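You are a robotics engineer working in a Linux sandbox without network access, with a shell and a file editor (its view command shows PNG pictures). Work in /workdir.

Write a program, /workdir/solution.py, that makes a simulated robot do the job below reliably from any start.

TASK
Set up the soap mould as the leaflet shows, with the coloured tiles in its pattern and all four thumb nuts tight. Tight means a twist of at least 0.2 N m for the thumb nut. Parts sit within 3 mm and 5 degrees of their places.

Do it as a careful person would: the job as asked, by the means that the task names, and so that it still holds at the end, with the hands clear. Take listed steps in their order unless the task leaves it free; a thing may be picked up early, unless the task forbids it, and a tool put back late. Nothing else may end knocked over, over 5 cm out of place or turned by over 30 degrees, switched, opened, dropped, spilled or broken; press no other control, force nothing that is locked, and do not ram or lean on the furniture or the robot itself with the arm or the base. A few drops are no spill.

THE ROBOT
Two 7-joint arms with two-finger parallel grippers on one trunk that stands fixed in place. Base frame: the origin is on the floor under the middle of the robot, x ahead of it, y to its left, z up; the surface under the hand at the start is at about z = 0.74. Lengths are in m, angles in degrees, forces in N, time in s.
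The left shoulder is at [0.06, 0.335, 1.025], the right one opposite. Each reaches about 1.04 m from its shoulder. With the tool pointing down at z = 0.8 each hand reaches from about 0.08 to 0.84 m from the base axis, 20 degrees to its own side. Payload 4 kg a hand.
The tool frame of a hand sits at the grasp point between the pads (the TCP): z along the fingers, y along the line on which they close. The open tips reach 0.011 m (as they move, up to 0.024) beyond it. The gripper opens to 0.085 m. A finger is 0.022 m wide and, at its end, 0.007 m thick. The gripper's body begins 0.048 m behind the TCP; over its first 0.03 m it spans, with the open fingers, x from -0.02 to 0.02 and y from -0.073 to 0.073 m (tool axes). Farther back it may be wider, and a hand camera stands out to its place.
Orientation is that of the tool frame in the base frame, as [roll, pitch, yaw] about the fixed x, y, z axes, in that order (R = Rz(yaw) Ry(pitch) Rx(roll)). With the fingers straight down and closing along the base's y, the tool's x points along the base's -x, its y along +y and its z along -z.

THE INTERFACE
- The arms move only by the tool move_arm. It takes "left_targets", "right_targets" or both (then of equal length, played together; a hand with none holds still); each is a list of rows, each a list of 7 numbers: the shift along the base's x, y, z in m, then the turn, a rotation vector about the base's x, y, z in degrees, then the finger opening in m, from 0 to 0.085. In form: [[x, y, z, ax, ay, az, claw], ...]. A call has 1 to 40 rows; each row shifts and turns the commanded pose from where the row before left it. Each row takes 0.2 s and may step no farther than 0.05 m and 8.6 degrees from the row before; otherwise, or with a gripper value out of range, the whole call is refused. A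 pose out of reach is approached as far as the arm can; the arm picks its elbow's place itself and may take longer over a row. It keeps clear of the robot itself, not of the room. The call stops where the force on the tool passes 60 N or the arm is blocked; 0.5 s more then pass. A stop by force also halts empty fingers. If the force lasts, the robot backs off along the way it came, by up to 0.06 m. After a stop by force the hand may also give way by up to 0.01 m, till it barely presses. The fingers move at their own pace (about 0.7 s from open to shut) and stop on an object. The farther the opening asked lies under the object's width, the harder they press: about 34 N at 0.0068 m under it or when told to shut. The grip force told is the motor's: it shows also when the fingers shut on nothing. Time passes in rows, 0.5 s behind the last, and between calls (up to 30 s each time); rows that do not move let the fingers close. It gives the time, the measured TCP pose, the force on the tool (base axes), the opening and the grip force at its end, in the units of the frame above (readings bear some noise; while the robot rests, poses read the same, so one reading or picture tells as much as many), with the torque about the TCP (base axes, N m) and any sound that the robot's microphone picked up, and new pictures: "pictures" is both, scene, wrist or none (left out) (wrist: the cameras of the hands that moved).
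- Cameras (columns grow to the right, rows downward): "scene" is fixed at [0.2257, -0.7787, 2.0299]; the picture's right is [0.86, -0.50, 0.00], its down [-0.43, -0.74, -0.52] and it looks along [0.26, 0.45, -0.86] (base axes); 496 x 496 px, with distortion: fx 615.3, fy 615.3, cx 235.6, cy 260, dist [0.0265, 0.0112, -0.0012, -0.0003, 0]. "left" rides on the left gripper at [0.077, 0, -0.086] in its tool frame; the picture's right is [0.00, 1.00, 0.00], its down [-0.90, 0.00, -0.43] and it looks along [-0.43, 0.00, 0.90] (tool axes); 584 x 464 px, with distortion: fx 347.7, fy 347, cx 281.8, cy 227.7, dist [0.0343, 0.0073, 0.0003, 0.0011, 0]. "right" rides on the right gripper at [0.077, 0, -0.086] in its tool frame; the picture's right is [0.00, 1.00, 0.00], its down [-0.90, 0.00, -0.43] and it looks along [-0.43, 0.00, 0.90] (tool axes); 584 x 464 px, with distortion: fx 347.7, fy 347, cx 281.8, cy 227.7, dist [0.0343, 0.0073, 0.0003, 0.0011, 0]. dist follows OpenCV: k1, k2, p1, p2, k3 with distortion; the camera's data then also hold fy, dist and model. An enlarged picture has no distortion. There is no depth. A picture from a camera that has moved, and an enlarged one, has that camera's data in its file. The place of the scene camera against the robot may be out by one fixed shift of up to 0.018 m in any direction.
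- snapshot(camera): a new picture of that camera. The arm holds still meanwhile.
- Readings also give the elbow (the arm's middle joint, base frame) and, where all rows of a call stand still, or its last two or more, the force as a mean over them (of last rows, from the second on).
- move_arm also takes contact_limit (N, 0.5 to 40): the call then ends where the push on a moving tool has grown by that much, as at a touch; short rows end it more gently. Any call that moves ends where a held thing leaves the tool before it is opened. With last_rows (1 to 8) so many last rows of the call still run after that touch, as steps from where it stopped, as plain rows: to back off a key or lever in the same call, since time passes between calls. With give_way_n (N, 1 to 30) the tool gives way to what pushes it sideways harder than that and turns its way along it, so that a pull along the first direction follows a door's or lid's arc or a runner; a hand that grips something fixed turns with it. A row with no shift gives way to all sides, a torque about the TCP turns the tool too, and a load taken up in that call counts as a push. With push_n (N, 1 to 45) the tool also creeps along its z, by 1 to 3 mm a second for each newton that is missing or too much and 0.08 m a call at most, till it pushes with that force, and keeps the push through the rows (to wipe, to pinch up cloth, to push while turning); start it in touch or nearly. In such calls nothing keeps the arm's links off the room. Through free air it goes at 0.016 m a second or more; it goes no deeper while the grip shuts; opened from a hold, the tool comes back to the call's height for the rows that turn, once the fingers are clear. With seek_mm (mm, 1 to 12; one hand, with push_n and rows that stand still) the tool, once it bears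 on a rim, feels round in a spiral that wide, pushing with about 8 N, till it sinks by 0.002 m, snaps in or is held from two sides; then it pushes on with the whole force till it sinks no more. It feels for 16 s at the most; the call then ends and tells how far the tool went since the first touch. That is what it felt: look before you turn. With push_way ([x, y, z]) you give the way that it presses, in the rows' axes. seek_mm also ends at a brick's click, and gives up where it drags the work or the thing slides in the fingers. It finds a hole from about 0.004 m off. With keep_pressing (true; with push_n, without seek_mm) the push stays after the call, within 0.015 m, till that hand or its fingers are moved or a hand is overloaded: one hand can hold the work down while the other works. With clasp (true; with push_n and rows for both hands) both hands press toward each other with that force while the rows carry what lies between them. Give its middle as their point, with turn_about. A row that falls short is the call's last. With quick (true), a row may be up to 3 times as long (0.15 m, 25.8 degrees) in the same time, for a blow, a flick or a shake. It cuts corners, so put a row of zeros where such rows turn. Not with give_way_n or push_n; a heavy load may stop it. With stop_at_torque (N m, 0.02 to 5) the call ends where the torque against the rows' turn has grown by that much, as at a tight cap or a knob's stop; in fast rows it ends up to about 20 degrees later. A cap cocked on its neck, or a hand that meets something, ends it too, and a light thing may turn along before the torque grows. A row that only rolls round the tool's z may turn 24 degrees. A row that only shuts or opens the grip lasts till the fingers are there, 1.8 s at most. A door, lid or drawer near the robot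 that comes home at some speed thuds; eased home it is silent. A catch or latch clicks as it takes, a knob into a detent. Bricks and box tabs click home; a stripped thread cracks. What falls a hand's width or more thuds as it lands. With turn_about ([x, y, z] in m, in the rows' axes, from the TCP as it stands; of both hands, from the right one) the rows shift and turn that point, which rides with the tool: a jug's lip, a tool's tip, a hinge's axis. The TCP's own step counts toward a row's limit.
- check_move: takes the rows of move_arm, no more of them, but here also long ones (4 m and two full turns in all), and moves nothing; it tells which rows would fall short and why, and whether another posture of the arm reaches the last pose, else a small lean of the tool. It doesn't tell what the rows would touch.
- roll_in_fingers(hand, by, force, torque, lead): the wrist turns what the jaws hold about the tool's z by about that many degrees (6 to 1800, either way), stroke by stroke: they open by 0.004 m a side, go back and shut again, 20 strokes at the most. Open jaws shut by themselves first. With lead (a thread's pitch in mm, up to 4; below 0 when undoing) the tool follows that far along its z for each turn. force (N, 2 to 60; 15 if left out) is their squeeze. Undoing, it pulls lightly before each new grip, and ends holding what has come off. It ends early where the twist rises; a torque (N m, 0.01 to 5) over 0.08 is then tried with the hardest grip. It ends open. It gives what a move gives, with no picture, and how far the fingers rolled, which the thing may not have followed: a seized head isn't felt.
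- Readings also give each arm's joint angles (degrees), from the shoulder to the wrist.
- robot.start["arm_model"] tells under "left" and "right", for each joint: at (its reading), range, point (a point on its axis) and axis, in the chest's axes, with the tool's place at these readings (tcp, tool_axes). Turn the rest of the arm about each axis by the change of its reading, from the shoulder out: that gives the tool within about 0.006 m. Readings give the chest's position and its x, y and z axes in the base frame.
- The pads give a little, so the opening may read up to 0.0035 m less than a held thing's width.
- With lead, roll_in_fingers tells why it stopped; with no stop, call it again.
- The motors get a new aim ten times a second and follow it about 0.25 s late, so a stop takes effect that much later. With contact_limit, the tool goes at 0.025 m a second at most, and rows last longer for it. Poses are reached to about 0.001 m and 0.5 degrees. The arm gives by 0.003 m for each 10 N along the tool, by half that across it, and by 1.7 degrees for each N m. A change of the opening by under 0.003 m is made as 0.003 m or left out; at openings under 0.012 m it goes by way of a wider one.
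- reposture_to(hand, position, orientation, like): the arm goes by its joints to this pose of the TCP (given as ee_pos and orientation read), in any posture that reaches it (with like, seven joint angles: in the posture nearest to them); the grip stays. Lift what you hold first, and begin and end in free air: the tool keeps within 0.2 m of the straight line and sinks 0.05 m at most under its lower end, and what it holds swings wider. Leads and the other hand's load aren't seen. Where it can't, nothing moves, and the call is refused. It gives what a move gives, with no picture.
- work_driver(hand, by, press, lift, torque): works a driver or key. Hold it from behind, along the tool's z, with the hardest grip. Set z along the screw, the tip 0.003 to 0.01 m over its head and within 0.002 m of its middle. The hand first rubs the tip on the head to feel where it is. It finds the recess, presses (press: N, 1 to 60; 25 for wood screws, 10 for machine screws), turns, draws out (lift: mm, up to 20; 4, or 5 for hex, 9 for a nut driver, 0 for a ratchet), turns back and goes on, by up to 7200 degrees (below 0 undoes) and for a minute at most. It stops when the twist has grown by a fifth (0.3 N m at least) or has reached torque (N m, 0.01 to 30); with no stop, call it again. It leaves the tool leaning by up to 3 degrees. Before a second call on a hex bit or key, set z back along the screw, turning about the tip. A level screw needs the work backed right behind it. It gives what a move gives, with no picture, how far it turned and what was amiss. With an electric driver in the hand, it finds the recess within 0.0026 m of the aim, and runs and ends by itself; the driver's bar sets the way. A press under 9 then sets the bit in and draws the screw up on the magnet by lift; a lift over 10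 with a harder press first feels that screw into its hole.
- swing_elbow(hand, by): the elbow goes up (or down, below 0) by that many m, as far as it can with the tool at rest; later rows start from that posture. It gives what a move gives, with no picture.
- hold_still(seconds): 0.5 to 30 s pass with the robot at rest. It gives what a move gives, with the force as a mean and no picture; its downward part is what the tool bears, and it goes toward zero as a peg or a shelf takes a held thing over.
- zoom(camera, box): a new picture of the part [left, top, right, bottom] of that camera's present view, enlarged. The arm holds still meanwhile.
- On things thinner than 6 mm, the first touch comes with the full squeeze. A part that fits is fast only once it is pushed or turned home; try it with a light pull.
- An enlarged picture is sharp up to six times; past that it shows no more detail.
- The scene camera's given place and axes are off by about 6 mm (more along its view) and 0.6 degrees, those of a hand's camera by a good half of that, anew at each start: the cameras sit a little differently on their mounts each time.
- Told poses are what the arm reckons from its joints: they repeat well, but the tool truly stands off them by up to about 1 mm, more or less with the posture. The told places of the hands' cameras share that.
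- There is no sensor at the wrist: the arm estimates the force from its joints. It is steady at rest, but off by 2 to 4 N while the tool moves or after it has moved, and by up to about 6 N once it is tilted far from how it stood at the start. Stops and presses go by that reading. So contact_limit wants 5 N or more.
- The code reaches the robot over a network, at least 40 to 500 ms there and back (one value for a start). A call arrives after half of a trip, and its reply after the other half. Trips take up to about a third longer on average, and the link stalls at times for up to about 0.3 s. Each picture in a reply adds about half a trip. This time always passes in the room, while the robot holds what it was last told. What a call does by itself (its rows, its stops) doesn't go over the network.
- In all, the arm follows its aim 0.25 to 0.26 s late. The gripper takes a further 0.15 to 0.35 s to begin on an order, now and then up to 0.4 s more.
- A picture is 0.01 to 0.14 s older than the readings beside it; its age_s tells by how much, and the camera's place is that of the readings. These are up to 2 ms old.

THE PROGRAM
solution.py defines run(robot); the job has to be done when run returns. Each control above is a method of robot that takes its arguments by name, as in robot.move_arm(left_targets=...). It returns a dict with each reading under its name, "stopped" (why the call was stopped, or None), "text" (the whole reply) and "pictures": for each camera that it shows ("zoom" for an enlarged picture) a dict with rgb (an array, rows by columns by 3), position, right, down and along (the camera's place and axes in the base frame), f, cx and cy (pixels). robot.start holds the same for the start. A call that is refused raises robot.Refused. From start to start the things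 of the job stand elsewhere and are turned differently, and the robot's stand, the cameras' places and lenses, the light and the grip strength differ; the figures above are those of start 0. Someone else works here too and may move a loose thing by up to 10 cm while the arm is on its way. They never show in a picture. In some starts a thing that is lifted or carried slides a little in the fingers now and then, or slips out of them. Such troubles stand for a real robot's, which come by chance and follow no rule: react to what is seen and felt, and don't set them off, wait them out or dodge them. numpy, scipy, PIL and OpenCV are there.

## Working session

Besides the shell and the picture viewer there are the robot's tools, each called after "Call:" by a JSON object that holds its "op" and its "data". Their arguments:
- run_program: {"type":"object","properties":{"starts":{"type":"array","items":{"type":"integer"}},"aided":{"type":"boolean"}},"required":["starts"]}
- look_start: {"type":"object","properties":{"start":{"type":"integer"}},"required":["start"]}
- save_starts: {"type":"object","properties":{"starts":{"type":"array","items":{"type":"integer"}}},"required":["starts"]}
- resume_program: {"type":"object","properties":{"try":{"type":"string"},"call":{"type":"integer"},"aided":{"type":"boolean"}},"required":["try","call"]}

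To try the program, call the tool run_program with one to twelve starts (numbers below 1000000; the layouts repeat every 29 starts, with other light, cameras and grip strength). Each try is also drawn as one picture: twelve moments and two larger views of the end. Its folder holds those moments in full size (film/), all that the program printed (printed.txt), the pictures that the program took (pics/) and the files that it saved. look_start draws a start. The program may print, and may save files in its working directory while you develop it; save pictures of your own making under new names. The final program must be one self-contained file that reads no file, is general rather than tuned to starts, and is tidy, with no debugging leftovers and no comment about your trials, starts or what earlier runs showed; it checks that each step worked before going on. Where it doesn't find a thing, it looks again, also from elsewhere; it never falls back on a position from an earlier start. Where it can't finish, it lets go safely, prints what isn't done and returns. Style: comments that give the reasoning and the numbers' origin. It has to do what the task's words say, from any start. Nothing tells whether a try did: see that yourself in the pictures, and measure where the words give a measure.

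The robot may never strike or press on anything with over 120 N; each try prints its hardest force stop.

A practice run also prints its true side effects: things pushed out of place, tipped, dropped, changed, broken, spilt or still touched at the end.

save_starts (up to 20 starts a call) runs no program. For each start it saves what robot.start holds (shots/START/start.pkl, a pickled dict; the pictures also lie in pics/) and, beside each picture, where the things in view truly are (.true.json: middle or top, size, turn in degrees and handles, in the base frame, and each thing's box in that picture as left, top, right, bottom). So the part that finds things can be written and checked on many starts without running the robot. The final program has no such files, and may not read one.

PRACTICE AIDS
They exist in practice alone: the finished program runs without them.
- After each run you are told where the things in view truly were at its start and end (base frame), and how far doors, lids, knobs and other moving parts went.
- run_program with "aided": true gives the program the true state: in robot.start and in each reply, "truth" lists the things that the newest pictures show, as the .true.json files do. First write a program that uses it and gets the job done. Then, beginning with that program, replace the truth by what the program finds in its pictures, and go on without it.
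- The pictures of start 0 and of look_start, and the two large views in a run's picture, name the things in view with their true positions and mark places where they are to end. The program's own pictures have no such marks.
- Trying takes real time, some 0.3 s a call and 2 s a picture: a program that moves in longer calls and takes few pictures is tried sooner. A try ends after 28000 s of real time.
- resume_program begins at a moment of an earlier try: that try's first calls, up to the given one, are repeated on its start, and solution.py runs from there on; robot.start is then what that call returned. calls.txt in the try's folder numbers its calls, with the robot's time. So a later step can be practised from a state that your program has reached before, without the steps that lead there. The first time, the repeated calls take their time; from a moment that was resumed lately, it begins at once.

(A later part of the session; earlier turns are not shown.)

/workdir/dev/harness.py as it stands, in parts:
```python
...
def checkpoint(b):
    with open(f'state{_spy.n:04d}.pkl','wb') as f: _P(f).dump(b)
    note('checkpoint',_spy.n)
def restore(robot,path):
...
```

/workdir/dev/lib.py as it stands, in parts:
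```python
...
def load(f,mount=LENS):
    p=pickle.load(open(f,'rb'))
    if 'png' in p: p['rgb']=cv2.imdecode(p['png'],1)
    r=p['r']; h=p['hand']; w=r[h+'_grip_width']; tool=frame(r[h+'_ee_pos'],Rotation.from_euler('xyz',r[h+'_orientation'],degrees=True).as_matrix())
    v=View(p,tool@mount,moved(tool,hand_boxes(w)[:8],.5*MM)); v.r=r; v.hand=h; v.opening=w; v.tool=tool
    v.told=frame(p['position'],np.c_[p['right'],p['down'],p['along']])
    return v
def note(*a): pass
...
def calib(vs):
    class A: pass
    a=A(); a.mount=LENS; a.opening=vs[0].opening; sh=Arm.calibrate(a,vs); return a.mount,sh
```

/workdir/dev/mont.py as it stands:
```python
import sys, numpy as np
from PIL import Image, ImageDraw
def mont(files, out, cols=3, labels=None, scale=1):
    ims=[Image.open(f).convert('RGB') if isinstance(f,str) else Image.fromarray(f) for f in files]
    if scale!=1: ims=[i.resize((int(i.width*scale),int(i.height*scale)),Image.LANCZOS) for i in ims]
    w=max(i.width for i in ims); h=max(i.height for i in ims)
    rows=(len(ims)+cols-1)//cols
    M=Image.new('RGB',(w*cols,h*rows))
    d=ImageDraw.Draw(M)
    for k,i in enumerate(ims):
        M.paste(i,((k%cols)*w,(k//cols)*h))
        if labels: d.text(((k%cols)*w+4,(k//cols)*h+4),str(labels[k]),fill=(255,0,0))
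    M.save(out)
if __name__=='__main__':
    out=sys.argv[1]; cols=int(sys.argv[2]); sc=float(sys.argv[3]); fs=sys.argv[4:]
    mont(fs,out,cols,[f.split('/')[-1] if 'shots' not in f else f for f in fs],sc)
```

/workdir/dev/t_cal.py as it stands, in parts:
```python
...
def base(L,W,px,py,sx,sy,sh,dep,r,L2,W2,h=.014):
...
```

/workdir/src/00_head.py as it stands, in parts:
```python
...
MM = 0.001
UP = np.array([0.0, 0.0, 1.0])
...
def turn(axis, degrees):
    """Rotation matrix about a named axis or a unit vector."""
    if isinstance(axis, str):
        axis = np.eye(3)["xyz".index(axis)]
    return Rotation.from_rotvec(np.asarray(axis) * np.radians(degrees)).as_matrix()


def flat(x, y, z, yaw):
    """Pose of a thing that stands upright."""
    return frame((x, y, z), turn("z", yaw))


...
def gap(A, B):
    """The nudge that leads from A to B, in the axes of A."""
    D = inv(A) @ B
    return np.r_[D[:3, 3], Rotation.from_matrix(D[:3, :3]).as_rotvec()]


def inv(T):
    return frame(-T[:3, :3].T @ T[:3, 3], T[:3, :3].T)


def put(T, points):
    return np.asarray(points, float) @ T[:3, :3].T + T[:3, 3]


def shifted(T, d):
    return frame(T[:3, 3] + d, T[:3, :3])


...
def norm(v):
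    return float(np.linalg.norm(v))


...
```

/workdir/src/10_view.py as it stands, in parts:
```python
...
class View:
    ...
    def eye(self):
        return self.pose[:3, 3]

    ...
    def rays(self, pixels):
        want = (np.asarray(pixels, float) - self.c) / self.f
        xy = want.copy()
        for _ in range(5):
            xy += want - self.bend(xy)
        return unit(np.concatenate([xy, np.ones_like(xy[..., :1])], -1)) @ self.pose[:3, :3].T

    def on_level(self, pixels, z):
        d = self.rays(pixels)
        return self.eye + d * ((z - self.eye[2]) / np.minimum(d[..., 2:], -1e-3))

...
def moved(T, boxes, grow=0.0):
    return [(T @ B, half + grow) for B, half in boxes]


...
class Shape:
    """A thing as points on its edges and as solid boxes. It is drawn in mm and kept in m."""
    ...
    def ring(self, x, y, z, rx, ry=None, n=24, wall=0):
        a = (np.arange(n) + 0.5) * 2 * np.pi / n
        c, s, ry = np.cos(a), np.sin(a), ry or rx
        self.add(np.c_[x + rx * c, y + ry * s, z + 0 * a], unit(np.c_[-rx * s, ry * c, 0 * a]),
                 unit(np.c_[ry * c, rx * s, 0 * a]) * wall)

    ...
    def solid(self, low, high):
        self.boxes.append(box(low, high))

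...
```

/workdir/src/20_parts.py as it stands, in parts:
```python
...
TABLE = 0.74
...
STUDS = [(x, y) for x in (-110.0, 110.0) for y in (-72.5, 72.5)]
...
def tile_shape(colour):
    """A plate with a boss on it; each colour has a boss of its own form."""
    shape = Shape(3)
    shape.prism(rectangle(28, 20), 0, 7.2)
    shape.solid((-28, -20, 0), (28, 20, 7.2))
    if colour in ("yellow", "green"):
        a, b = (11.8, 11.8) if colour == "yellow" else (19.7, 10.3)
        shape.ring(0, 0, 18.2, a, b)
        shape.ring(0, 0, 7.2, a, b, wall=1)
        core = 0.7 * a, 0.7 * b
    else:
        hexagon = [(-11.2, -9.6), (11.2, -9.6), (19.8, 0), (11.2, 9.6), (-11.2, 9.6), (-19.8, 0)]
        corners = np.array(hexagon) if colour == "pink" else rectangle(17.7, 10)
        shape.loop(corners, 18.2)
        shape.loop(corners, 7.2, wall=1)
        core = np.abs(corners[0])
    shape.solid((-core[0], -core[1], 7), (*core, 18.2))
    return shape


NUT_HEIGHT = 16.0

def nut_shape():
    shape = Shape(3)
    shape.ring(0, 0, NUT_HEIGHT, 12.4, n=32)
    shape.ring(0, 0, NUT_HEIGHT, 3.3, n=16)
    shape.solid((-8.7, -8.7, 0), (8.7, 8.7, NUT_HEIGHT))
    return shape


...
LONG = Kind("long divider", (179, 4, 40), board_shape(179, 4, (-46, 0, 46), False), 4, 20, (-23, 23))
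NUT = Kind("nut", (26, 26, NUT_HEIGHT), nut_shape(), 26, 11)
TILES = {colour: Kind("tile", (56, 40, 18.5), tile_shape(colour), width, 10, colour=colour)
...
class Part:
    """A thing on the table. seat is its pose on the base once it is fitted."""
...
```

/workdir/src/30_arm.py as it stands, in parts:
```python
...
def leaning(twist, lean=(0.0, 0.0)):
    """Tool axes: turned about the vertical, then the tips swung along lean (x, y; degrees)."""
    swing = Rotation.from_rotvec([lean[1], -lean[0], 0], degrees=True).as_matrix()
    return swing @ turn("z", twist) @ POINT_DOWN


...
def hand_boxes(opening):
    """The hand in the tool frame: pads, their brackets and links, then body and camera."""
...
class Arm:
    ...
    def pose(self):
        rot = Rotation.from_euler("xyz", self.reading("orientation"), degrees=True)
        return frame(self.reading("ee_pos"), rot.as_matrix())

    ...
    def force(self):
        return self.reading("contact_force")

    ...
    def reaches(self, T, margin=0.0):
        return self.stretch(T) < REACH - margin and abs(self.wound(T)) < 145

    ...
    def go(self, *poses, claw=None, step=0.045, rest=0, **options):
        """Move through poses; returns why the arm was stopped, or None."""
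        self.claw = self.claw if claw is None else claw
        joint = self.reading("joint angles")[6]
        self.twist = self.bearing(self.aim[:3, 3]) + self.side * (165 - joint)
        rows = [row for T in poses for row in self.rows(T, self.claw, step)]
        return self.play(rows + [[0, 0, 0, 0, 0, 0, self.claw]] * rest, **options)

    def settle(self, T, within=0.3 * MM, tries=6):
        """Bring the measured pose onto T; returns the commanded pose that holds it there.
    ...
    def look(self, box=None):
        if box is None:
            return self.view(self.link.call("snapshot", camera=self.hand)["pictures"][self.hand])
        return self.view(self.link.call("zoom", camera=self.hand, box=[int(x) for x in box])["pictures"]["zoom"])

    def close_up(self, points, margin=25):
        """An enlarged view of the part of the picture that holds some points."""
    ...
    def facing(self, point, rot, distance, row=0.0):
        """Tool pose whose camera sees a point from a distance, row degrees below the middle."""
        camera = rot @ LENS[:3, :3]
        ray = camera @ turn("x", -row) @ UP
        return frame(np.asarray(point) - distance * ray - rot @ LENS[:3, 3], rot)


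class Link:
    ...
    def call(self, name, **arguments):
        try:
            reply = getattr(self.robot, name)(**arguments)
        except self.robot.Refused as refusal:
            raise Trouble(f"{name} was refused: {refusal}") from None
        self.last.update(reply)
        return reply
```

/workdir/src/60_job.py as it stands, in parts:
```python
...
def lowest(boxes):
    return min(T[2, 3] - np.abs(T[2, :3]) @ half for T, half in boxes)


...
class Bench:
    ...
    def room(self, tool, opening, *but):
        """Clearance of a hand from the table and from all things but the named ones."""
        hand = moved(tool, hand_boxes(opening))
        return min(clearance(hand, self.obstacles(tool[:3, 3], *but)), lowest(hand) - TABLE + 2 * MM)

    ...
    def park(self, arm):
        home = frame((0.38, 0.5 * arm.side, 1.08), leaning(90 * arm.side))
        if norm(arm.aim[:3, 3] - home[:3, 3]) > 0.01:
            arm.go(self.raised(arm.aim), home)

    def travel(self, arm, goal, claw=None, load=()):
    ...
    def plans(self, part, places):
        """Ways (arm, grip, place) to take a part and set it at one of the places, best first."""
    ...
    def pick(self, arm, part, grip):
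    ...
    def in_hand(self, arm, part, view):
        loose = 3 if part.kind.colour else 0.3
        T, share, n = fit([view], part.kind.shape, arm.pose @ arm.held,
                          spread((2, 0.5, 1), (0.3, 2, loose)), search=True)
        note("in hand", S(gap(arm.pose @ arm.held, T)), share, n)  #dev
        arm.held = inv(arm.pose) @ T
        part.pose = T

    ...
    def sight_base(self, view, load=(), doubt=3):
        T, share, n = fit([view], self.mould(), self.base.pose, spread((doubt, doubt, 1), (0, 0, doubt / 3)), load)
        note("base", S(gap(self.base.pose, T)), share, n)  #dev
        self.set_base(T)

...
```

```bash
cd /workdir; cat dev/lib.py dev/pv.py; ls runs/013_start0 | grep -v '^p0' | head -30; grep -nE '^(14[6-9]|15[0-9]|16[0-9]|17[0-2]) ' runs/013_start0/calls.log | cut -c1-250
```

```text
import glob,pickle,sys,os
for _f in sorted(glob.glob('/workdir/src/[0-8]*.py')): exec(compile(open(_f).read(),_f,'exec'))
sys.path.insert(0,'/workdir/dev')
from mont import mont
def load(f,mount=LENS):
    p=pickle.load(open(f,'rb'))
    if 'png' in p: p['rgb']=cv2.imdecode(p['png'],1)
    r=p['r']; h=p['hand']; w=r[h+'_grip_width']; tool=frame(r[h+'_ee_pos'],Rotation.from_euler('xyz',r[h+'_orientation'],degrees=True).as_matrix())
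    v=View(p,tool@mount,moved(tool,hand_boxes(w)[:8],.5*MM)); v.r=r; v.hand=h; v.opening=w; v.tool=tool
    v.told=frame(p['position'],np.c_[p['right'],p['down'],p['along']])
    return v
def note(*a): pass
def draw(v,items,sc=2,others=(),img=None):
    im=cv2.resize(v.rgb.astype(np.uint8),None,fx=sc,fy=sc,interpolation=cv2.INTER_CUBIC) if img is None else img
    for sh,T in items:
        P,D=sh.shown(v,T,others)
        for u in v.pixels(put(T,P)):
            cv2.circle(im,(int(round(((u[0]+.5)*sc-.5)*16)),int(round(((u[1]+.5)*sc-.5)*16))),14,(255,0,0),-1,cv2.LINE_AA,4)
    return im
def bundle(obs,make,x0,sig,iters=(4,3,2,1.5,1,1),verbose=True,names=None):
    """obs: list of views; make(x)-> list per view of (shape,T,camera pose). shape point count must be constant in x"""
    x=np.array(x0,float); sig=np.array(sig,float)
    for win in iters:
        cur=make(x); data=[]
        for v,(sh,T,cam) in zip(obs,cur):
            v.pose=cam; pr=Probe(v,sh,T,(),10)
            idx=[np.argmin(np.abs(sh.points-p).sum(1)) for p in pr.P]
            ok=np.array([np.abs(sh.points[i]-p).sum()<1e-9 for i,p in zip(idx,pr.P)])
            pl,w=pr.peaks(np.zeros(len(pr.P)),win); data.append((pr,np.array(idx),pl,w*ok))
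        def res(y,raw=False):
            out=[]
            for v,(sh,T,cam),(pr,idx,pl,w) in zip(obs,make(y*sig+x0),data):
                e=((v.pixels(put(T,sh.points[idx]),cam)-pr.at)*pr.normal).sum(1)-pl
                out.append(e*np.sqrt(w) if not raw else e[w>0.3])
            return out if raw else np.concatenate(out+[y*0.5])
        s=least_squares(res,(x-x0)/sig,loss='cauchy',f_scale=win*0.6,diff_step=None,max_nfev=8)
        x=s.x*sig+x0
    if verbose: print('med|res|',[round(float(np.median(np.abs(e))),2) for e in res(s.x,True)])
    for v,(sh,T,cam) in zip(obs,make(x)): v.pose=cam
    return x

np.set_printoptions(suppress=True,linewidth=200)
def show(d): return (np.asarray(d)*[1e3,1e3,1e3,57.3,57.3,57.3]).round(2)
def calib(vs):
    class A: pass
    a=A(); a.mount=LENS; a.opening=vs[0].opening; sh=Arm.calibrate(a,vs); return a.mount,sh
# pv.py run n1 n2 ... : montage of saved pictures
from lib import *
d=glob.glob(f'/workdir/runs/{sys.argv[1]}*')[0]; a=sys.argv[2:]
fs=sorted(glob.glob(d+'/p*.pkl'))
if '-' in a[0]: lo,hi=map(int,a[0].split('-')); fs=[f for f in fs if lo<=int(f[-8:-4])<=hi]
else: fs=[f for f in fs if str(int(f[-8:-4])) in a]
ims=[cv2.imdecode(pickle.load(open(f,'rb'))['png'],1) for f in fs]
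mont(ims,'/workdir/dev/v/a.png',3 if len(ims)<10 else 4,[f[-8:-4] for f in fs],scale=1 if len(ims)<7 else .75)
calls.log
calls.txt
film
film.png
pics
printed.txt
solution.py
start.pkl
state0011.pkl
state0035.pkl
state0059.pkl
state0083.pkl
state0115.pkl
state0141.pkl
state0145.pkl
state0172.pkl
state0199.pkl
state0203.pkl
state0221.pkl
281:146 t=225.1 move_arm {'left_targets': 15} -> [0.7578, 0.4127, 0.851] [179.9, -12.2, -45.0] F[0.2, 0.2, -1.0] T[-0.05, -0.04, -0.06] w0.0848 g0.0 q7=54.5  {'left_mean force': [0.22, 0.51, -0.98], 'right_mean force': [0.47, -0.8, -0.15]}
282:147 t=225.1 snapshot {'camera': 'left'} -> [0.7578, 0.4127, 0.851] [179.9, -12.2, -45.0] F[0.2, 0.2, -1.0] T[-0.05, -0.04, -0.06] w0.0848 g0.0 q7=54.5  {'taken': ''}
284:148 t=227.3 move_arm {'left_targets': 3} -> [0.7597, 0.4104, 0.8281] [179.9, -12.2, -45.3] F[0.3, 0.8, -0.5] T[-0.13, 0.05, -0.14] w0.0238 g0.0 q7=55.0  {'left_mean force': [0.34, 0.79, -0.45], 'right_mean force': [0.05, -0.56, -0.02]}
285:149 t=229.8 move_arm {'left_targets': 2, 'contact_limit': 10} -> [0.7693, 0.4045, 0.7839] [179.9, -12.2, -45.3] F[0.4, -0.4, -0.1] T[0.02, 0.19, 0.02] w0.0238 g0.1 q7=54.9  
286:150 t=231.3 move_arm {'left_targets': 1} -> [0.7694, 0.4049, 0.7838] [179.9, -12.2, -45.3] F[0.5, -0.5, 0.0] T[0.03, 0.22, 0.03] w0.0099 g34.1 q7=54.9  {'left_mean force': [0.51, -0.46, -0.05], 'right_mean force': [0.0, -0.63, -0.05]}
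289:151 t=232.7 move_arm {'left_targets': 3} -> [0.7692, 0.405, 0.8047] [179.9, -12.2, -45.3] F[1.3, -0.9, -1.8] T[0.18, 0.18, -0.12] w0.0099 g33.7 q7=54.7  
290:152 t=236.5 move_arm {'left_targets': 15} -> [0.6741, -0.0291, 0.8692] [179.9, -12.1, -103.0] F[0.1, 0.1, -1.4] T[-0.05, 0.07, -0.03] w0.0099 g34.0 q7=73.3  {'left_mean force': [0.32, -0.31, -0.79], 'right_mean force': [1.11, -0.91, 1.23]}
291:153 t=236.5 snapshot {'camera': 'left'} -> [0.6741, -0.0291, 0.8692] [179.9, -12.1, -103.0] F[0.1, 0.1, -1.4] T[-0.05, 0.07, -0.03] w0.0099 g34.0 q7=73.3  {'taken': ''}
295:154 t=238.3 move_arm {'left_targets': 3} -> [0.6757, -0.0289, 0.8465] [-179.8, -11.9, -103.1] F[2.0, 2.3, 2.4] T[-0.14, -0.09, 0.02] w0.0099 g33.8 q7=73.3  
296:155 t=238.3 snapshot {'camera': 'left'} -> [0.6757, -0.0289, 0.8465] [-179.8, -11.9, -103.1] F[2.0, 2.3, 2.4] T[-0.14, -0.09, 0.02] w0.0099 g33.8 q7=73.3  {'taken': ''}
299:156 t=239.8 move_arm {'left_targets': 2} -> [0.6758, -0.0287, 0.8416] [-179.8, -12.0, -103.1] F[3.1, 1.7, -0.6] T[-0.21, -0.15, 0.01] w0.0099 g34.3 q7=73.5  
301:157 t=240.9 move_arm {'left_targets': 2} -> [0.6758, -0.029, 0.8403] [179.9, -11.7, -103.0] F[1.9, 2.8, 0.2] T[-0.15, -0.07, -0.02] w0.0099 g33.6 q7=73.4  
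303:158 t=242.0 move_arm {'left_targets': 2} -> [0.676, -0.0291, 0.8403] [-180.0, -11.6, -103.3] F[1.4, 3.3, 0.4] T[-0.17, -0.04, 0.09] w0.0099 g34.0 q7=73.7  
305:159 t=243.1 move_arm {'left_targets': 2} -> [0.6759, -0.0289, 0.8399] [179.8, -11.8, -103.2] F[1.3, 3.2, 0.1] T[-0.09, -0.02, 0.08] w0.0099 g33.8 q7=73.6  
307:160 t=244.2 move_arm {'left_targets': 2} -> [0.6761, -0.029, 0.8399] [179.7, -11.8, -103.2] F[0.9, 3.6, -0.2] T[-0.08, 0.01, 0.04] w0.0099 g34.0 q7=73.7  
309:161 t=245.3 move_arm {'left_targets': 2} -> [0.676, -0.029, 0.8399] [179.7, -11.8, -103.2] F[0.9, 3.6, -0.3] T[-0.07, 0.02, 0.04] w0.0099 g33.6 q7=73.7  
311:162 t=246.4 move_arm {'left_targets': 2} -> [0.6765, -0.0292, 0.8399] [179.9, -11.6, -103.3] F[0.2, 4.2, -1.1] T[0.05, 0.03, -0.07] w0.0099 g33.8 q7=73.6  
312:163 t=246.4 zoom {'camera': 'left', 'box': [175, 17, 388, 186]} -> [0.6765, -0.0292, 0.8399] [179.9, -11.6, -103.3] F[0.2, 4.2, -1.1] T[0.05, 0.03, -0.07] w0.0099 g33.8 q7=73.6  {'2.75 times; it has an f, cx and cy of its own': ''}
313:164 t=248.5 move_arm {'left_targets': 5} -> [0.6772, -0.0293, 0.8356] [-179.9, -11.8, -103.2] F[0.6, 4.0, 0.3] T[-0.04, 0.01, 0.03] w0.0099 g33.9 q7=73.7  
315:165 t=251.0 move_arm {'left_targets': 9, 'contact_limit': 10} -> [0.6773, -0.029, 0.8092] [-179.7, -12.0, -103.3] F[1.3, 6.3, 5.6] T[-0.32, 0.18, -0.07] w0.0099 g33.4 q7=74.0  
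317:166 t=251.9 move_arm {'left_targets': 1, 'contact_limit': 10} -> [0.6774, -0.029, 0.8092] [-179.7, -12.0, -103.3] F[-0.8, 7.6, 10.7] T[-0.28, 0.24, -0.06] w0.0099 g33.3 q7=74.0  
319:167 t=252.8 move_arm {'left_targets': 1, 'contact_limit': 10} -> [0.6774, -0.029, 0.8092] [-179.6, -12.0, -103.3] F[-1.5, 8.0, 12.0] T[-0.26, 0.25, -0.08] w0.0099 g33.7 q7=74.0  
321:168 t=253.7 move_arm {'left_targets': 1, 'contact_limit': 10} -> [0.6774, -0.029, 0.8091] [-179.6, -12.0, -103.3] F[-2.7, 8.7, 14.5] T[-0.22, 0.26, -0.05] w0.0099 g33.8 q7=74.0  
323:169 t=255.2 move_arm {'left_targets': 4} -> [0.6781, -0.0291, 0.8093] [-179.9, -12.0, -103.4] F[-5.8, 9.8, 13.3] T[-0.25, 0.29, -0.07] w0.0099 g34.0 q7=74.3  
325:170 t=257.2 move_arm {'left_targets': 1} -> [0.6772, -0.0289, 0.8089] [-179.8, -12.0, -103.3] F[1.4, 1.9, -1.3] T[-0.25, 0.17, -0.08] w0.0201 g0.1 q7=74.0  {'left_mean force': [1.37, 1.96, -1.17], 'right_mean force': [0.35, 0.16, -1.02]}
326:171 t=258.5 move_arm {'left_targets': 3} -> [0.6781, -0.0315, 0.8589] [-179.8, -12.0, -103.3] F[0.6, 1.0, -0.6] T[-0.11, 0.08, -0.05] w0.0201 g0.0 q7=73.7  
327:172 t=258.5 snapshot {'camera': 'left'} -> [0.6781, -0.0315, 0.8589] [-179.8, -12.0, -103.3] F[0.6, 1.0, -0.6] T[-0.11, 0.08, -0.05] w0.0201 g0.0 q7=73.7  {'taken': ''}
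```

View /workdir/start0/pics/000_scene.png

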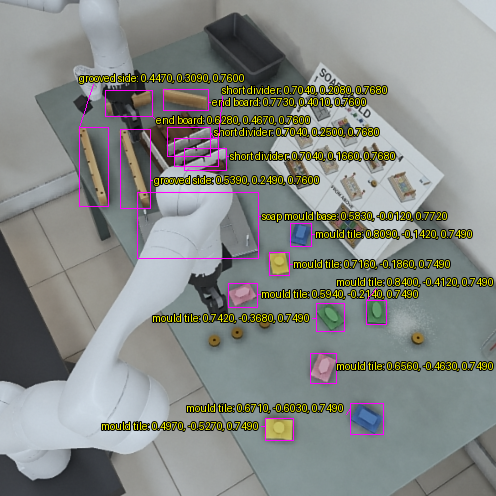

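```bash
cd /workdir; for d in runs/008_*; do echo $d $(stat -c %y $d/start.pkl | cut -c12-19) $(stat -c %y $d/calls.log | cut -c12-19) $(tail -1 $d/calls.log | cut -c1-40); done; tail -3 runs/013_start0/calls.log | cut -c1-200; ls runs; python - <<'E'
import pickle
s=pickle.load(open('shots/0/start.pkl','rb'))
print(s.keys())
import json
print(json.load(open('shots/0/pics/000_scene.true.json'))[:2] if isinstance(json.load(open('shots/0/pics/000_scene.true.json')),list) else list(json.load(open('shots/0/pics/000_scene.true.json')).items())[:3])
E
```

```text
runs/008_start29 22:29:24 22:29:53 # real time 28.895
runs/008_start30 22:29:41 22:30:18 # real time 36.8399
runs/008_start31 22:29:41 22:30:15 # real time 34.2453
runs/008_start32 22:29:23 22:29:52 # real time 29.427
runs/008_start33 22:29:41 22:30:09 # real time 28.6402
runs/008_start34 22:29:06 22:29:39 # real time 32.7889
runs/008_start35 22:29:07 22:29:36 # real time 28.8747
runs/008_start36 22:29:24 22:29:52 # real time 28.7289
runs/008_start37 22:29:42 22:30:18 # real time 35.5543
runs/008_start38 22:29:05 22:29:33 # real time 27.5761
runs/008_start39 22:29:06 22:29:34 # real time 28.3495
runs/008_start40 22:29:23 22:29:53 # real time 29.527
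288 t=407.1 snapshot {'camera': 'left'} -> [0.6275, -0.0209, 0.8446] [-179.9, -1.1, -103.4] F[0.6, 0.4, -1.4] T[-0.11, 0.08, -0.03] w0.004 g29.8 q7=65.3  {'taken': ''}
   # base [-0.22, -0.25, 0.1, 0.0, 0.0, -0.0] 0.9391 920
   # real time 452.68
003_start0
004_start0
005_start0
006_start0
007_start0
008_start29
008_start30
008_start31
008_start32
008_start33
008_start34
008_start35
008_start36
008_start37
008_start38
008_start39
008_start40
009_start61
009_start65
009_start72
010_start0
011_start0
012_start0
013_start0
dict_keys(['stopped', 'text', 'time_s', 'left_ee_pos', 'left_orientation', 'left_contact_force', 'left_ft_torque', 'left_grip_width', 'left_grip_force', 'left_joint angles', 'left_elbow', 'right_ee_pos', 'right_orientation', 'right_contact_force', 'right_ft_torque', 'right_grip_width', 'right_grip_force', 'right_joint angles', 'right_elbow', 'chest position', 'chest axes', 'pictures', 'arm_model'])
[('time_s', 0.0), ('things', [{'name': 'soap mould base', 'centre': [0.583, -0.012, 0.772], 'size': [0.264, 0.184, 0.065], 'yaw': 167.0, 'tilt': 0, 'foot_top_z': [0.74, 0.805], 'box': [137, 192, 258, 258]}, {'name': 'mould tile', 'centre': [0.497, -0.527, 0.749], 'size': [0.04, 0.056, 0.019], 'yaw': 55.0, 'tilt': 0, 'foot_top_z': [0.74, 0.759], 'box': [265, 418, 293, 440]}, {'name': 'mould tile', 'centre': [0.671, -0.603, 0.749], 'size': [0.04, 0.056, 0.019], 'yaw': -153.0, 'tilt': 0, 'foot_top_z': [0.74, 0.759], 'box': [350, 403, 383, 434]}, {'name': 'mould tile', 'centre': [0.742, -0.368, 0.749], 'size': [0.04, 0.056, 0.019], 'yaw': -177.0, 'tilt': 0, 'foot_top_z': [0.74, 0.759], 'box': [316, 303, 344, 331]}, {'name': 'mould tile', 'centre': [0.656, -0.463, 0.749], 'size': [0.04, 0.056, 0.019], 'yaw': -55.0, 'tilt': 0, 'foot_top_z': [0.74, 0.759], 'box': [310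, 353, 336, 383]}, {'name': 'mould tile', 'centre': [0.594, -0.214, 0.749], 'size': [0.04, 0.056, 0.019], 'yaw': -95.0, 'tilt': 0, 'foot_top_z': [0.74, 0.759], 'box': [228, 283, 257, 307]}, {'name': 'mould tile', 'centre': [0.84, -0.412, 0.749], 'size': [0.04, 0.056, 0.019], 'yaw': -33.0, 'tilt': 0, 'foot_top_z': [0.74, 0.759], 'box': [366, 300, 386, 324]}, {'name': 'mould tile', 'centre': [0.809, -0.142, 0.749], 'size': [0.04, 0.056, 0.019], 'yaw': 132.0, 'tilt': 0, 'foot_top_z': [0.74, 0.759], 'box': [290, 223, 311, 246]}, {'name': 'mould tile', 'centre': [0.716, -0.186, 0.749], 'size': [0.04, 0.056, 0.019], 'yaw': 157.0, 'tilt': 0, 'foot_top_z': [0.74, 0.759], 'box': [269, 252, 289, 275]}, {'name': 'grooved side', 'centre': [0.539, 0.249, 0.76], 'size': [0.24, 0.02, 0.04], 'yaw': -102.0, 'tilt': 0, 'foot_top_z': [0.74, 0.78], 'box': [120, 129, 150, 208]}, {'name': 'grooved side', 'centre': [0.447, 0.309, 0.76], 'size': [0.24, 0.02, 0.04], 'yaw': -102.0, 'tilt': 0, 'foot_top_z': [0.74, 0.78], 'box': [79, 127, 108, 206]}, {'name': 'end board', 'centre': [0.773, 0.401, 0.76], 'size': [0.01, 0.129, 0.04], 'yaw': 45.0, 'tilt': 0, 'foot_top_z': [0.74, 0.78], 'box': [163, 89, 208, 110]}, {'name': 'end board', 'centre': [0.628, 0.467, 0.76], 'size': [0.01, 0.129, 0.04], 'yaw': -97.0, 'tilt': 0, 'foot_top_z': [0.74, 0.78], 'box': [105, 90, 152, 116]}, {'name': 'short divider', 'centre': [0.704, 0.25, 0.768], 'size': [0.129, 0.004, 0.04], 'yaw': 0.0, 'tilt': 0, 'foot_top_z': [0.748, 0.788], 'box': [167, 127, 210, 156]}, {'name': 'short divider', 'centre': [0.704, 0.208, 0.768], 'size': [0.129, 0.004, 0.04], 'yaw': 0.0, 'tilt': 0, 'foot_top_z': [0.748, 0.788], 'box': [174, 138, 218, 166]}, {'name': 'short divider', 'centre': [0.704, 0.166, 0.768], 'size': [0.129, 0.004, 0.04], 'yaw':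 0.0, 'tilt': 0, 'foot_top_z': [0.748, 0.788], 'box': [184, 148, 226, 170]}])]
```

```bash
cd /workdir; sed -n '200,206p' runs/013_start0/calls.txt | cut -c1-200; grep -nE 'checkpoint' runs/013_start0/calls.log; python - <<'E'
import sys; sys.path.insert(0,'dev')
from lib import *
for f in sorted(glob.glob('runs/013_start0/p000*.pkl'))+sorted(glob.glob('runs/013_start0/p001[01].pkl')): print(f)
E
cd dev; python pv.py 013 4-11
```

```text
200 302.7 s move_arm
201 302.9 s snapshot
202 307.4 s move_arm
203 307.6 s snapshot
204 312.2 s move_arm
205 312.4 s snapshot
206 314.4 s move_arm
16:   # checkpoint 11
61:   # checkpoint 35
106:   # checkpoint 59
151:   # checkpoint 83
211:   # checkpoint 115
260:   # checkpoint 141
279:   # checkpoint 145
330:   # checkpoint 172
381:   # checkpoint 199
400:   # checkpoint 203
434:   # checkpoint 221
runs/013_start0/p0004.pkl
runs/013_start0/p0006.pkl
runs/013_start0/p0009.pkl
runs/013_start0/p0011.pkl
```

View /workdir/dev/v/a.png

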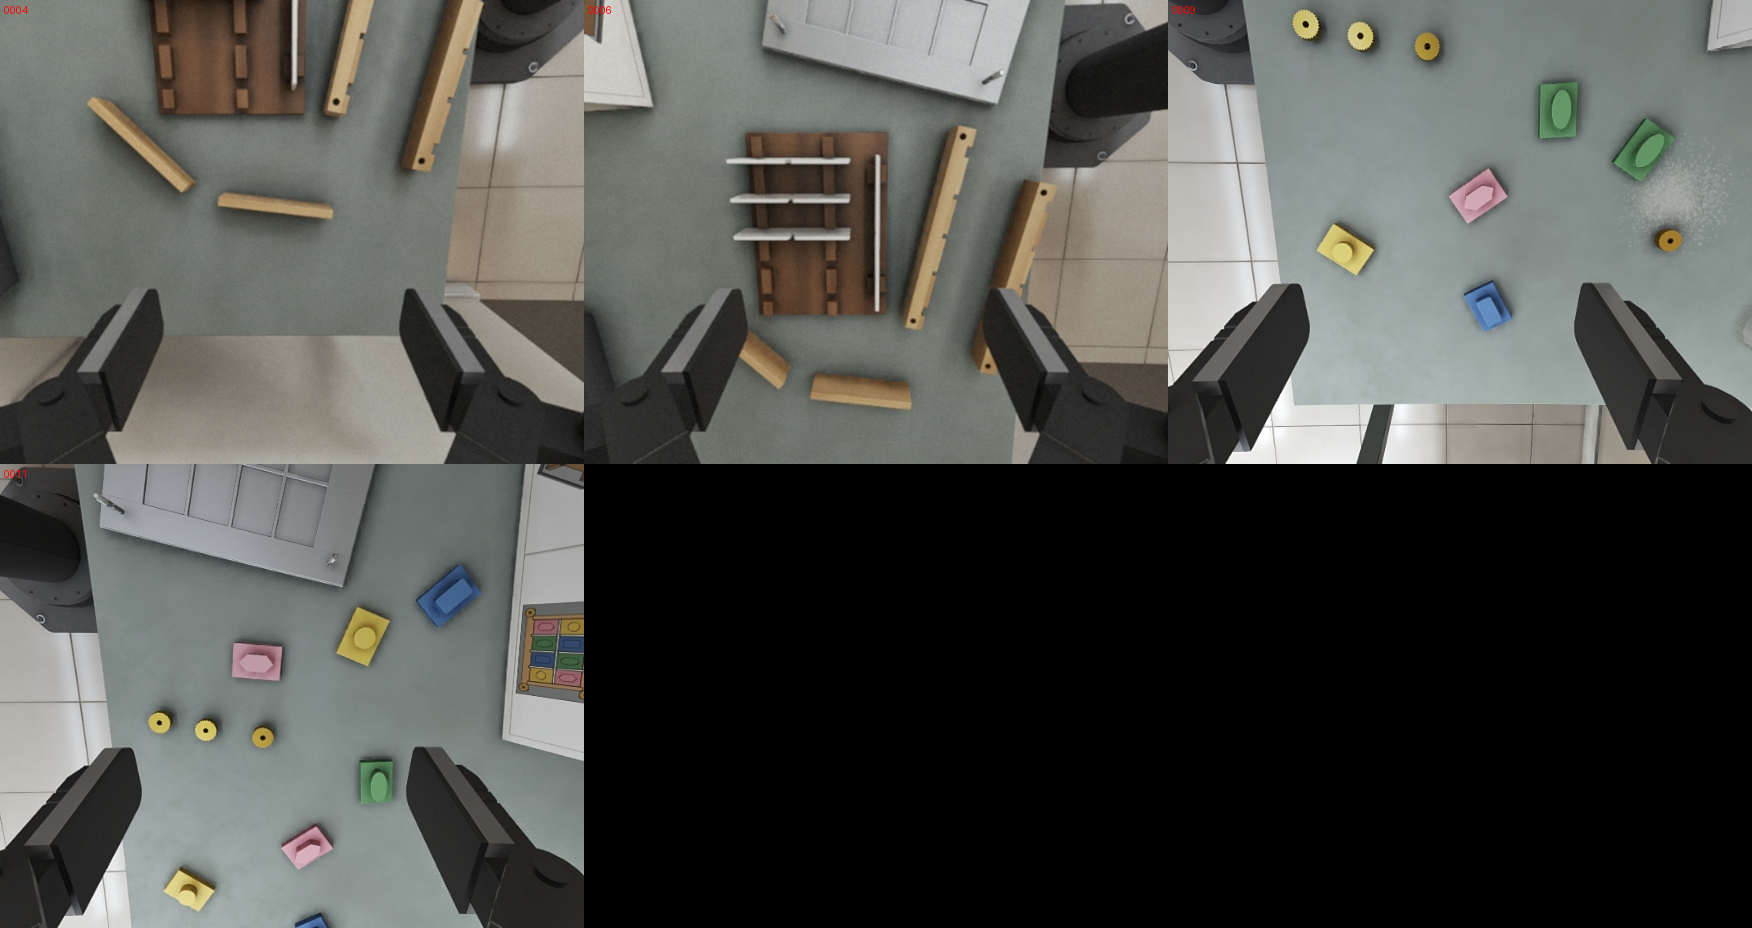

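```bash
cd /workdir; python - <<'E'
import sys; sys.path.insert(0,'dev')
from lib import *
vs=[load('runs/013_start0/p0009.pkl'),load('runs/013_start0/p0011.pkl')]
print(calib(vs)[1])
for px in [(160,258),(206,266),(263,273)]:
    print(vs[1].on_level(np.array(px,float),.755))
print(vs[0].on_level(np.array((1670-1168,240),float),.755))
E
cat > dev/main3.py <<'E'

def S(d): return np.round(np.asarray(d)*[1e3,1e3,1e3,57.3,57.3,57.3],2)
def run(robot):
    b=restore(robot,'/workdir/runs/013_start0/state0203.pkl')
    L,R=b.arms
    b.park(L)
    p=np.array([NX,NY,TABLE])
    # low-angle view
    T=R.facing(p+UP*.008,leaning(-90,(0,0))@turn('y',-50),.16,-12)
    note('low',T[:3,3],T[:3,2],lowest(moved(T,hand_boxes(.085))))
    b.travel(R,R.facing(p,leaning(-90),.2,-5),claw=.085)
    R.close_up(p[None]+UP*.01,40)
    for tw,ln in ((-90,(0,40)),):
        T=R.facing(p+UP*.008,leaning(tw,ln),.17,-10)
        note('low',T[:3,3],T[:3,2],lowest(moved(T,hand_boxes(.085))),R.reaches(T))
    checkpoint(b)
E
```

```text
0.996268656716418
[ 0.47944171 -0.28422301  0.755     ]
[ 0.53321003 -0.29458592  0.755     ]
[ 0.60114551 -0.30382944  0.755     ]
[ 0.87890122 -0.51336831  0.755     ]
```

```bash
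cd /workdir; cat > dev/main3.py <<'E'

def S(d): return np.round(np.asarray(d)*[1e3,1e3,1e3,57.3,57.3,57.3],2)
def run(robot):
    b=restore(robot,'/workdir/runs/013_start0/state0203.pkl')
    L,R=b.arms
    p=np.array([.4794,-.2842,TABLE])
    b.travel(R,R.facing(p,leaning(-90),.2,-5),claw=.085)
    R.close_up(p[None]+UP*.01,40)
    for tw,ln,d in ((-90,(0,-42),.3),):
        T=R.facing(p+UP*.008,leaning(tw,ln),d,-10)
        note('low',T[:3,3],T[:3,2],b.room(T,.085),R.reaches(T))
        if b.room(T,.085)>.005:
            b.travel(R,T); R.close_up(p[None]+UP*.01,20)
    checkpoint(b)
E
dev/mk dev/main3.py
```

```text
(no output)
```

Call:
{"op": "resume_program", "data": {"try": "013_start0", "call": 203}}

```text
start 0: the program ran to its end; ended at 320 s after 5 calls; force stops 0; side effects: none; picture: runs/014_start0/film.png
truly, at the start (base frame, m): soap mould base middle [0.583, -0.012, 0.772], turned 167.0 degrees; mould tile middle [0.497, -0.527, 0.749], turned 55.0 degrees; mould tile middle [0.671, -0.603, 0.749], turned -153.0 degrees; mould tile middle [0.742, -0.368, 0.749], turned -177.0 degrees; mould tile middle [0.656, -0.463, 0.749], turned -55.0 degrees; mould tile middle [0.594, -0.214, 0.749], turned -95.0 degrees; mould tile middle [0.84, -0.412, 0.749], turned -33.0 degrees; mould tile middle [0.809, -0.142, 0.749], turned 132.0 degrees; mould tile middle [0.716, -0.186, 0.749], turned 157.0 degrees; grooved side middle [0.539, 0.249, 0.76], turned -102.0 degrees; grooved side middle [0.447, 0.309, 0.76], turned -102.0 degrees; end board middle [0.773, 0.401, 0.76], turned 45.0 degrees; end board middle [0.628, 0.467, 0.76], turned -97.0 degrees; short divider middle [0.704, 0.25, 0.768], turned 0.0 degrees; short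 divider middle [0.704, 0.208, 0.768], turned 0.0 degrees; short divider middle [0.704, 0.166, 0.768], turned 0.0 degrees
truly, at the end (base frame, m): soap mould base middle [0.583, -0.012, 0.772], turned 167.0 degrees; mould tile middle [0.497, -0.527, 0.749], turned 55.0 degrees; mould tile middle [0.671, -0.603, 0.749], turned -153.0 degrees; mould tile middle [0.554, -0.038, 0.761], turned 167.0 degrees; mould tile middle [0.509, -0.027, 0.761], turned -13.0 degrees; mould tile middle [0.657, 0.002, 0.761], turned -13.0 degrees; mould tile middle [0.84, -0.412, 0.749], turned -33.0 degrees; mould tile middle [0.809, -0.142, 0.749], turned 132.0 degrees; mould tile middle [0.716, -0.186, 0.749], turned 157.0 degrees; grooved side middle [0.566, -0.081, 0.775], turned 167.0 degrees; grooved side middle [0.598, 0.057, 0.775], turned -13.0 degrees; end board middle [0.676, -0.035, 0.775], turned -13.0 degrees; end board middle [0.489, 0.009, 0.775], turned 167.0 degrees; short divider middle [0.704, 0.25, 0.768], turned 0.0 degrees; short divider middle [0.704, 0.208, 0.768], turned 0.0 degrees; short divider middle [0.704, 0.166, 0.768], turned 0.0 degrees
```

```bash
cd /workdir; cut -c1-220 runs/014_start0/calls.log; cd dev; python pv.py 014 1-9
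```

```text
1 t=312.0 move_arm {'left_targets': 14} -> [0.3774, 0.4987, 1.0802] [179.9, -0.3, -90.2] F[0.0, -0.6, -1.7] T[-0.01, -0.08, 0.0] w0.0851 g0.1 q7=117.3  
2 t=316.7 move_arm {'right_targets': 12} -> [0.4793, -0.2923, 0.8422] [180.0, -0.1, 89.7] F[0.9, 0.5, 0.1] T[0.0, 0.29, 0.09] w0.0848 g0.0 q7=48.6  {'left_mean force': [-0.01, -0.81, -1.73], 'right_mean force': [0.77, 0.
3 t=316.7 zoom {'camera': 'right', 'box': [217, 148, 334, 241]} -> [0.4793, -0.2923, 0.8422] [180.0, -0.1, 89.7] F[0.9, 0.5, 0.1] T[0.0, 0.29, 0.09] w0.0848 g0.0 q7=48.6  {'4.96 times; it has an f, cx and cy of its own':
   # low [0.48, -0.15, 0.9] [0.0, -0.67, -0.74] 0.0788 True
4 t=319.7 move_arm {'right_targets': 10} -> [0.4788, -0.1469, 0.8977] [179.8, 42.1, 89.7] F[-1.3, -0.5, -1.8] T[0.0, -0.02, 0.54] w0.0848 g0.0 q7=23.6  {'left_mean force': [0.58, -0.35, -1.41], 'right_mean force': [-0.83
5 t=319.7 zoom {'camera': 'right', 'box': [220, 115, 336, 208]} -> [0.4788, -0.1469, 0.8977] [179.8, 42.1, 89.7] F[-1.3, -0.5, -1.8] T[0.0, -0.02, 0.54] w0.0848 g0.0 q7=23.6  {'4.98 times; it has an f, cx and cy of its o
   # checkpoint 5
   # real time 12.65
```

View /workdir/dev/v/a.png

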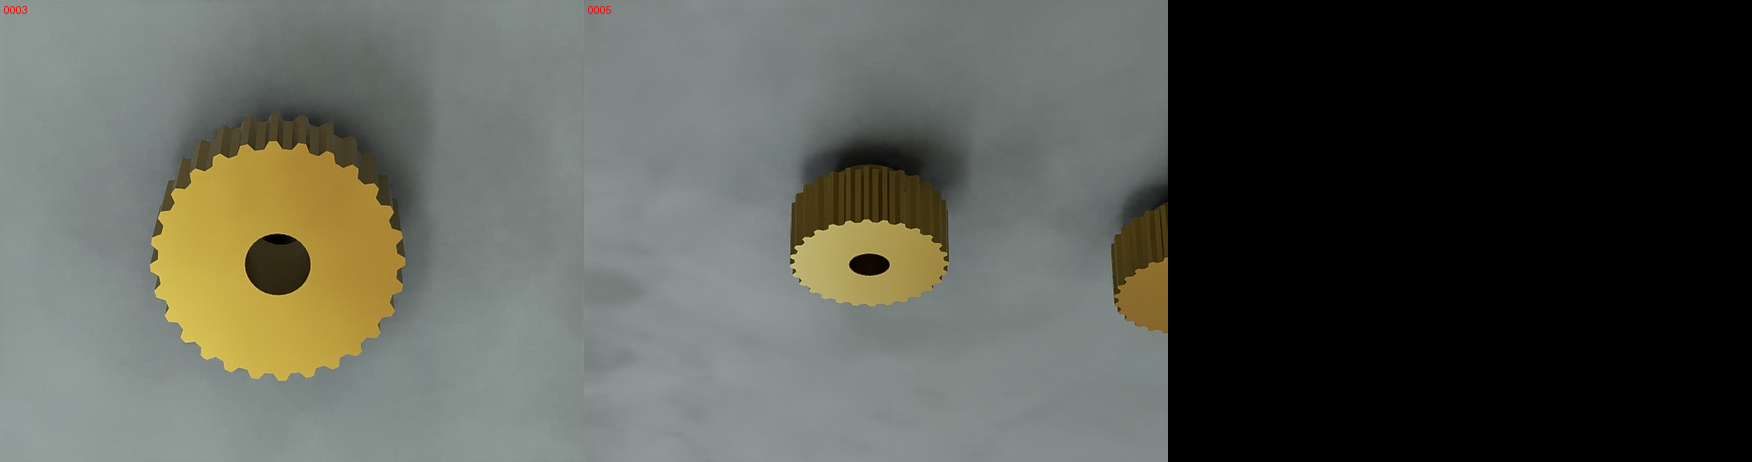

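```bash
cd /workdir; python - <<'E'
import sys; sys.path.insert(0,'dev')
from lib import *
vs=[load('runs/013_start0/p0009.pkl'),load('runs/013_start0/p0011.pkl')]
M=calib(vs)[0]
a,b=load('runs/014_start0/p0003.pkl',M),load('runs/014_start0/p0005.pkl',M)
ra,rb=a.rays(np.array([278,264.3])),b.rays(np.array([869.5-584,264.5]))
t=np.linalg.lstsq(np.c_[ra,-rb],b.eye-a.eye,rcond=None)[0]
P=a.eye+t[0]*ra; print(P,b.eye+t[1]*rb)
z=P[2]
print('R out',norm(a.on_level(np.array([150.,267]),z)-a.on_level(np.array([405.,262]),z))/2, 'hole',norm(a.on_level(np.array([245.,264]),z)-a.on_level(np.array([311.,264]),z))/2)
def zat(v,px,r):
    d=v.rays(np.array(px,float)); h=norm((P-v.eye)[:2])-r
    return v.eye[2]+d[2]/norm(d[:2])*h
print('head top',zat(b,(285,220),.0129),'head bottom',zat(b,(285,169),.0129),'collar',[zat(b,(285,164.5),r) for r in(.006,.007,.008,.009)])
print('bore bottom',zat(a,(278,245),-.0034),'head bottom',zat(a,(277,113),.0129))
E
```

```text
[ 0.47765472 -0.2858761   0.75523619] [ 0.47791331 -0.28587532  0.75522893]
R out 0.01298931867542494 hole 0.003360077933326251
head top 0.7552942917519013 head bottom 0.7457205088193983 collar [np.float64(0.739911179590685), np.float64(0.7406288597457786), np.float64(0.7413465399008723), np.float64(0.7420642200559658)]
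bore bottom 0.7402206492162257 head bottom 0.7451118557103483
```

```bash
cd /workdir; python - <<'E'
import re
s=open('src/20_parts.py').read()
s=s.replace('NUT_HEIGHT = 16.0','NUT_HEIGHT = 15.0')
s=s.replace('''    shape = Shape(3)
    shape.ring(0, 0, NUT_HEIGHT, 12.4, n=32)
    shape.ring(0, 0, NUT_HEIGHT, 3.3, n=16)
    shape.solid((-8.7, -8.7, 0), (8.7, 8.7, NUT_HEIGHT))''','''    """A knurled head, 26 across and 10 high, on a collar."""
    shape = Shape(3)
    shape.ring(0, 0, NUT_HEIGHT, 12.55, n=32)
    shape.ring(0, 0, 5, 12.6, n=32, wall=1)
    shape.ring(0, 0, NUT_HEIGHT, 3.35, n=24)
    shape.solid((-8.7, -8.7, 0), (8.7, 8.7, NUT_HEIGHT))''')
s=s.replace('nut_shape(), 26, 11)','nut_shape(), 26, 10)')
open('src/20_parts.py','w').write(s)
E
cat > dev/main3.py <<'E'

def S(d): return np.round(np.asarray(d)*[1e3,1e3,1e3,57.3,57.3,57.3],2)
def run(robot):
    b=restore(robot,'/workdir/runs/014_start0/state0005.pkl')
    L,R=b.arms
    nut=Part(NUT,flat(.4778,-.2859,TABLE,0)); b.parts+= [nut,Part(NUT,flat(.5325,-.2955,TABLE,0))]
    studs=sorted([b.base.pose@flat(x*MM,y*MM,.0547,0) for x,y in STUDS],key=lambda T:T[1,3]+T[0,3])
    seat=inv(b.base.pose)@studs[0]
    places=[b.base.pose@seat@flat(0,0,0,a) for a in range(0,360,30)]
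    arm,grip,place=[p for p in b.plans(nut,places) if p[1].lean==0 and p[0] is R][0]
    seat=inv(b.base.pose)@place
    b.pick(arm,nut,grip)
    load=moved(arm.held,[NUT.hull])
    def tool(h): return shifted(b.base.pose@seat,UP*h)@inv(arm.held)
    b.travel(arm,tool(.035),load=load)
    v=arm.look(); b.in_hand(arm,nut,v); b.sight_base(v,nut.solids)
    arm.aim=arm.pose
    arm.go(tool(.015),rest=1); arm.settle(tool(.015),tries=3)
    v=arm.close_up(put(b.base.pose@seat,[(0,0,0),(0,0,.03)]),30); b.in_hand(arm,nut,v)
    for k in range(6):
        arm.go(shifted(arm.aim,-UP*.002),step=.001,rest=2); note('down',S(gap(tool(0),arm.pose)),arm.force)
        if arm.force[2]>6: break
    arm.close_up(put(b.base.pose@seat,[(0,0,0),(0,0,.03)]),30)
    checkpoint(b)
    for k in range(3):
        r=b.link.call('roll_in_fingers',hand=arm.hand,by=720,force=15,torque=.3,lead=1.0)
        note(r['text'][:700]); note('pos',S(gap(tool(0),arm.pose)))
        arm.close_up(put(b.base.pose@seat,[(0,0,0),(0,0,.03)]),30)
    checkpoint(b)
E
dev/mk dev/main3.py
```

```text
(no output)
```

Call:
{"op": "resume_program", "data": {"try": "014_start0", "call": 208}}

```text
start 0: the program ran to its end; ended at 516 s after 23 calls; force stops 0; side effects: none; picture: runs/015_start0/film.png
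truly, at the start (base frame, m): soap mould base middle [0.583, -0.012, 0.772], turned 167.0 degrees; mould tile middle [0.497, -0.527, 0.749], turned 55.0 degrees; mould tile middle [0.671, -0.603, 0.749], turned -153.0 degrees; mould tile middle [0.742, -0.368, 0.749], turned -177.0 degrees; mould tile middle [0.656, -0.463, 0.749], turned -55.0 degrees; mould tile middle [0.594, -0.214, 0.749], turned -95.0 degrees; mould tile middle [0.84, -0.412, 0.749], turned -33.0 degrees; mould tile middle [0.809, -0.142, 0.749], turned 132.0 degrees; mould tile middle [0.716, -0.186, 0.749], turned 157.0 degrees; grooved side middle [0.539, 0.249, 0.76], turned -102.0 degrees; grooved side middle [0.447, 0.309, 0.76], turned -102.0 degrees; end board middle [0.773, 0.401, 0.76], turned 45.0 degrees; end board middle [0.628, 0.467, 0.76], turned -97.0 degrees; short divider middle [0.704, 0.25, 0.768], turned 0.0 degrees; short divider middle [0.704, 0.208, 0.768], turned 0.0 degrees; short divider middle [0.704, 0.166, 0.768], turned 0.0 degrees
truly, at the end (base frame, m): soap mould base middle [0.583, -0.012, 0.772], turned 167.0 degrees; mould tile middle [0.497, -0.527, 0.749], turned 55.0 degrees; mould tile middle [0.671, -0.603, 0.749], turned -153.0 degrees; mould tile middle [0.554, -0.038, 0.761], turned 167.0 degrees; mould tile middle [0.509, -0.027, 0.761], turned -13.0 degrees; mould tile middle [0.657, 0.002, 0.761], turned -13.0 degrees; mould tile middle [0.84, -0.412, 0.749], turned -33.0 degrees; mould tile middle [0.809, -0.142, 0.749], turned 132.0 degrees; mould tile middle [0.716, -0.186, 0.749], turned 157.0 degrees; grooved side middle [0.566, -0.081, 0.775], turned 167.0 degrees; grooved side middle [0.598, 0.057, 0.775], turned -13.0 degrees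; end board middle [0.676, -0.035, 0.775], turned -13.0 degrees; end board middle [0.489, 0.009, 0.775], turned 167.0 degrees; short divider middle [0.704, 0.25, 0.768], turned 0.0 degrees; short divider middle [0.704, 0.208, 0.768], turned 0.0 degrees; short divider middle [0.704, 0.166, 0.768], turned 0.0 degrees
```

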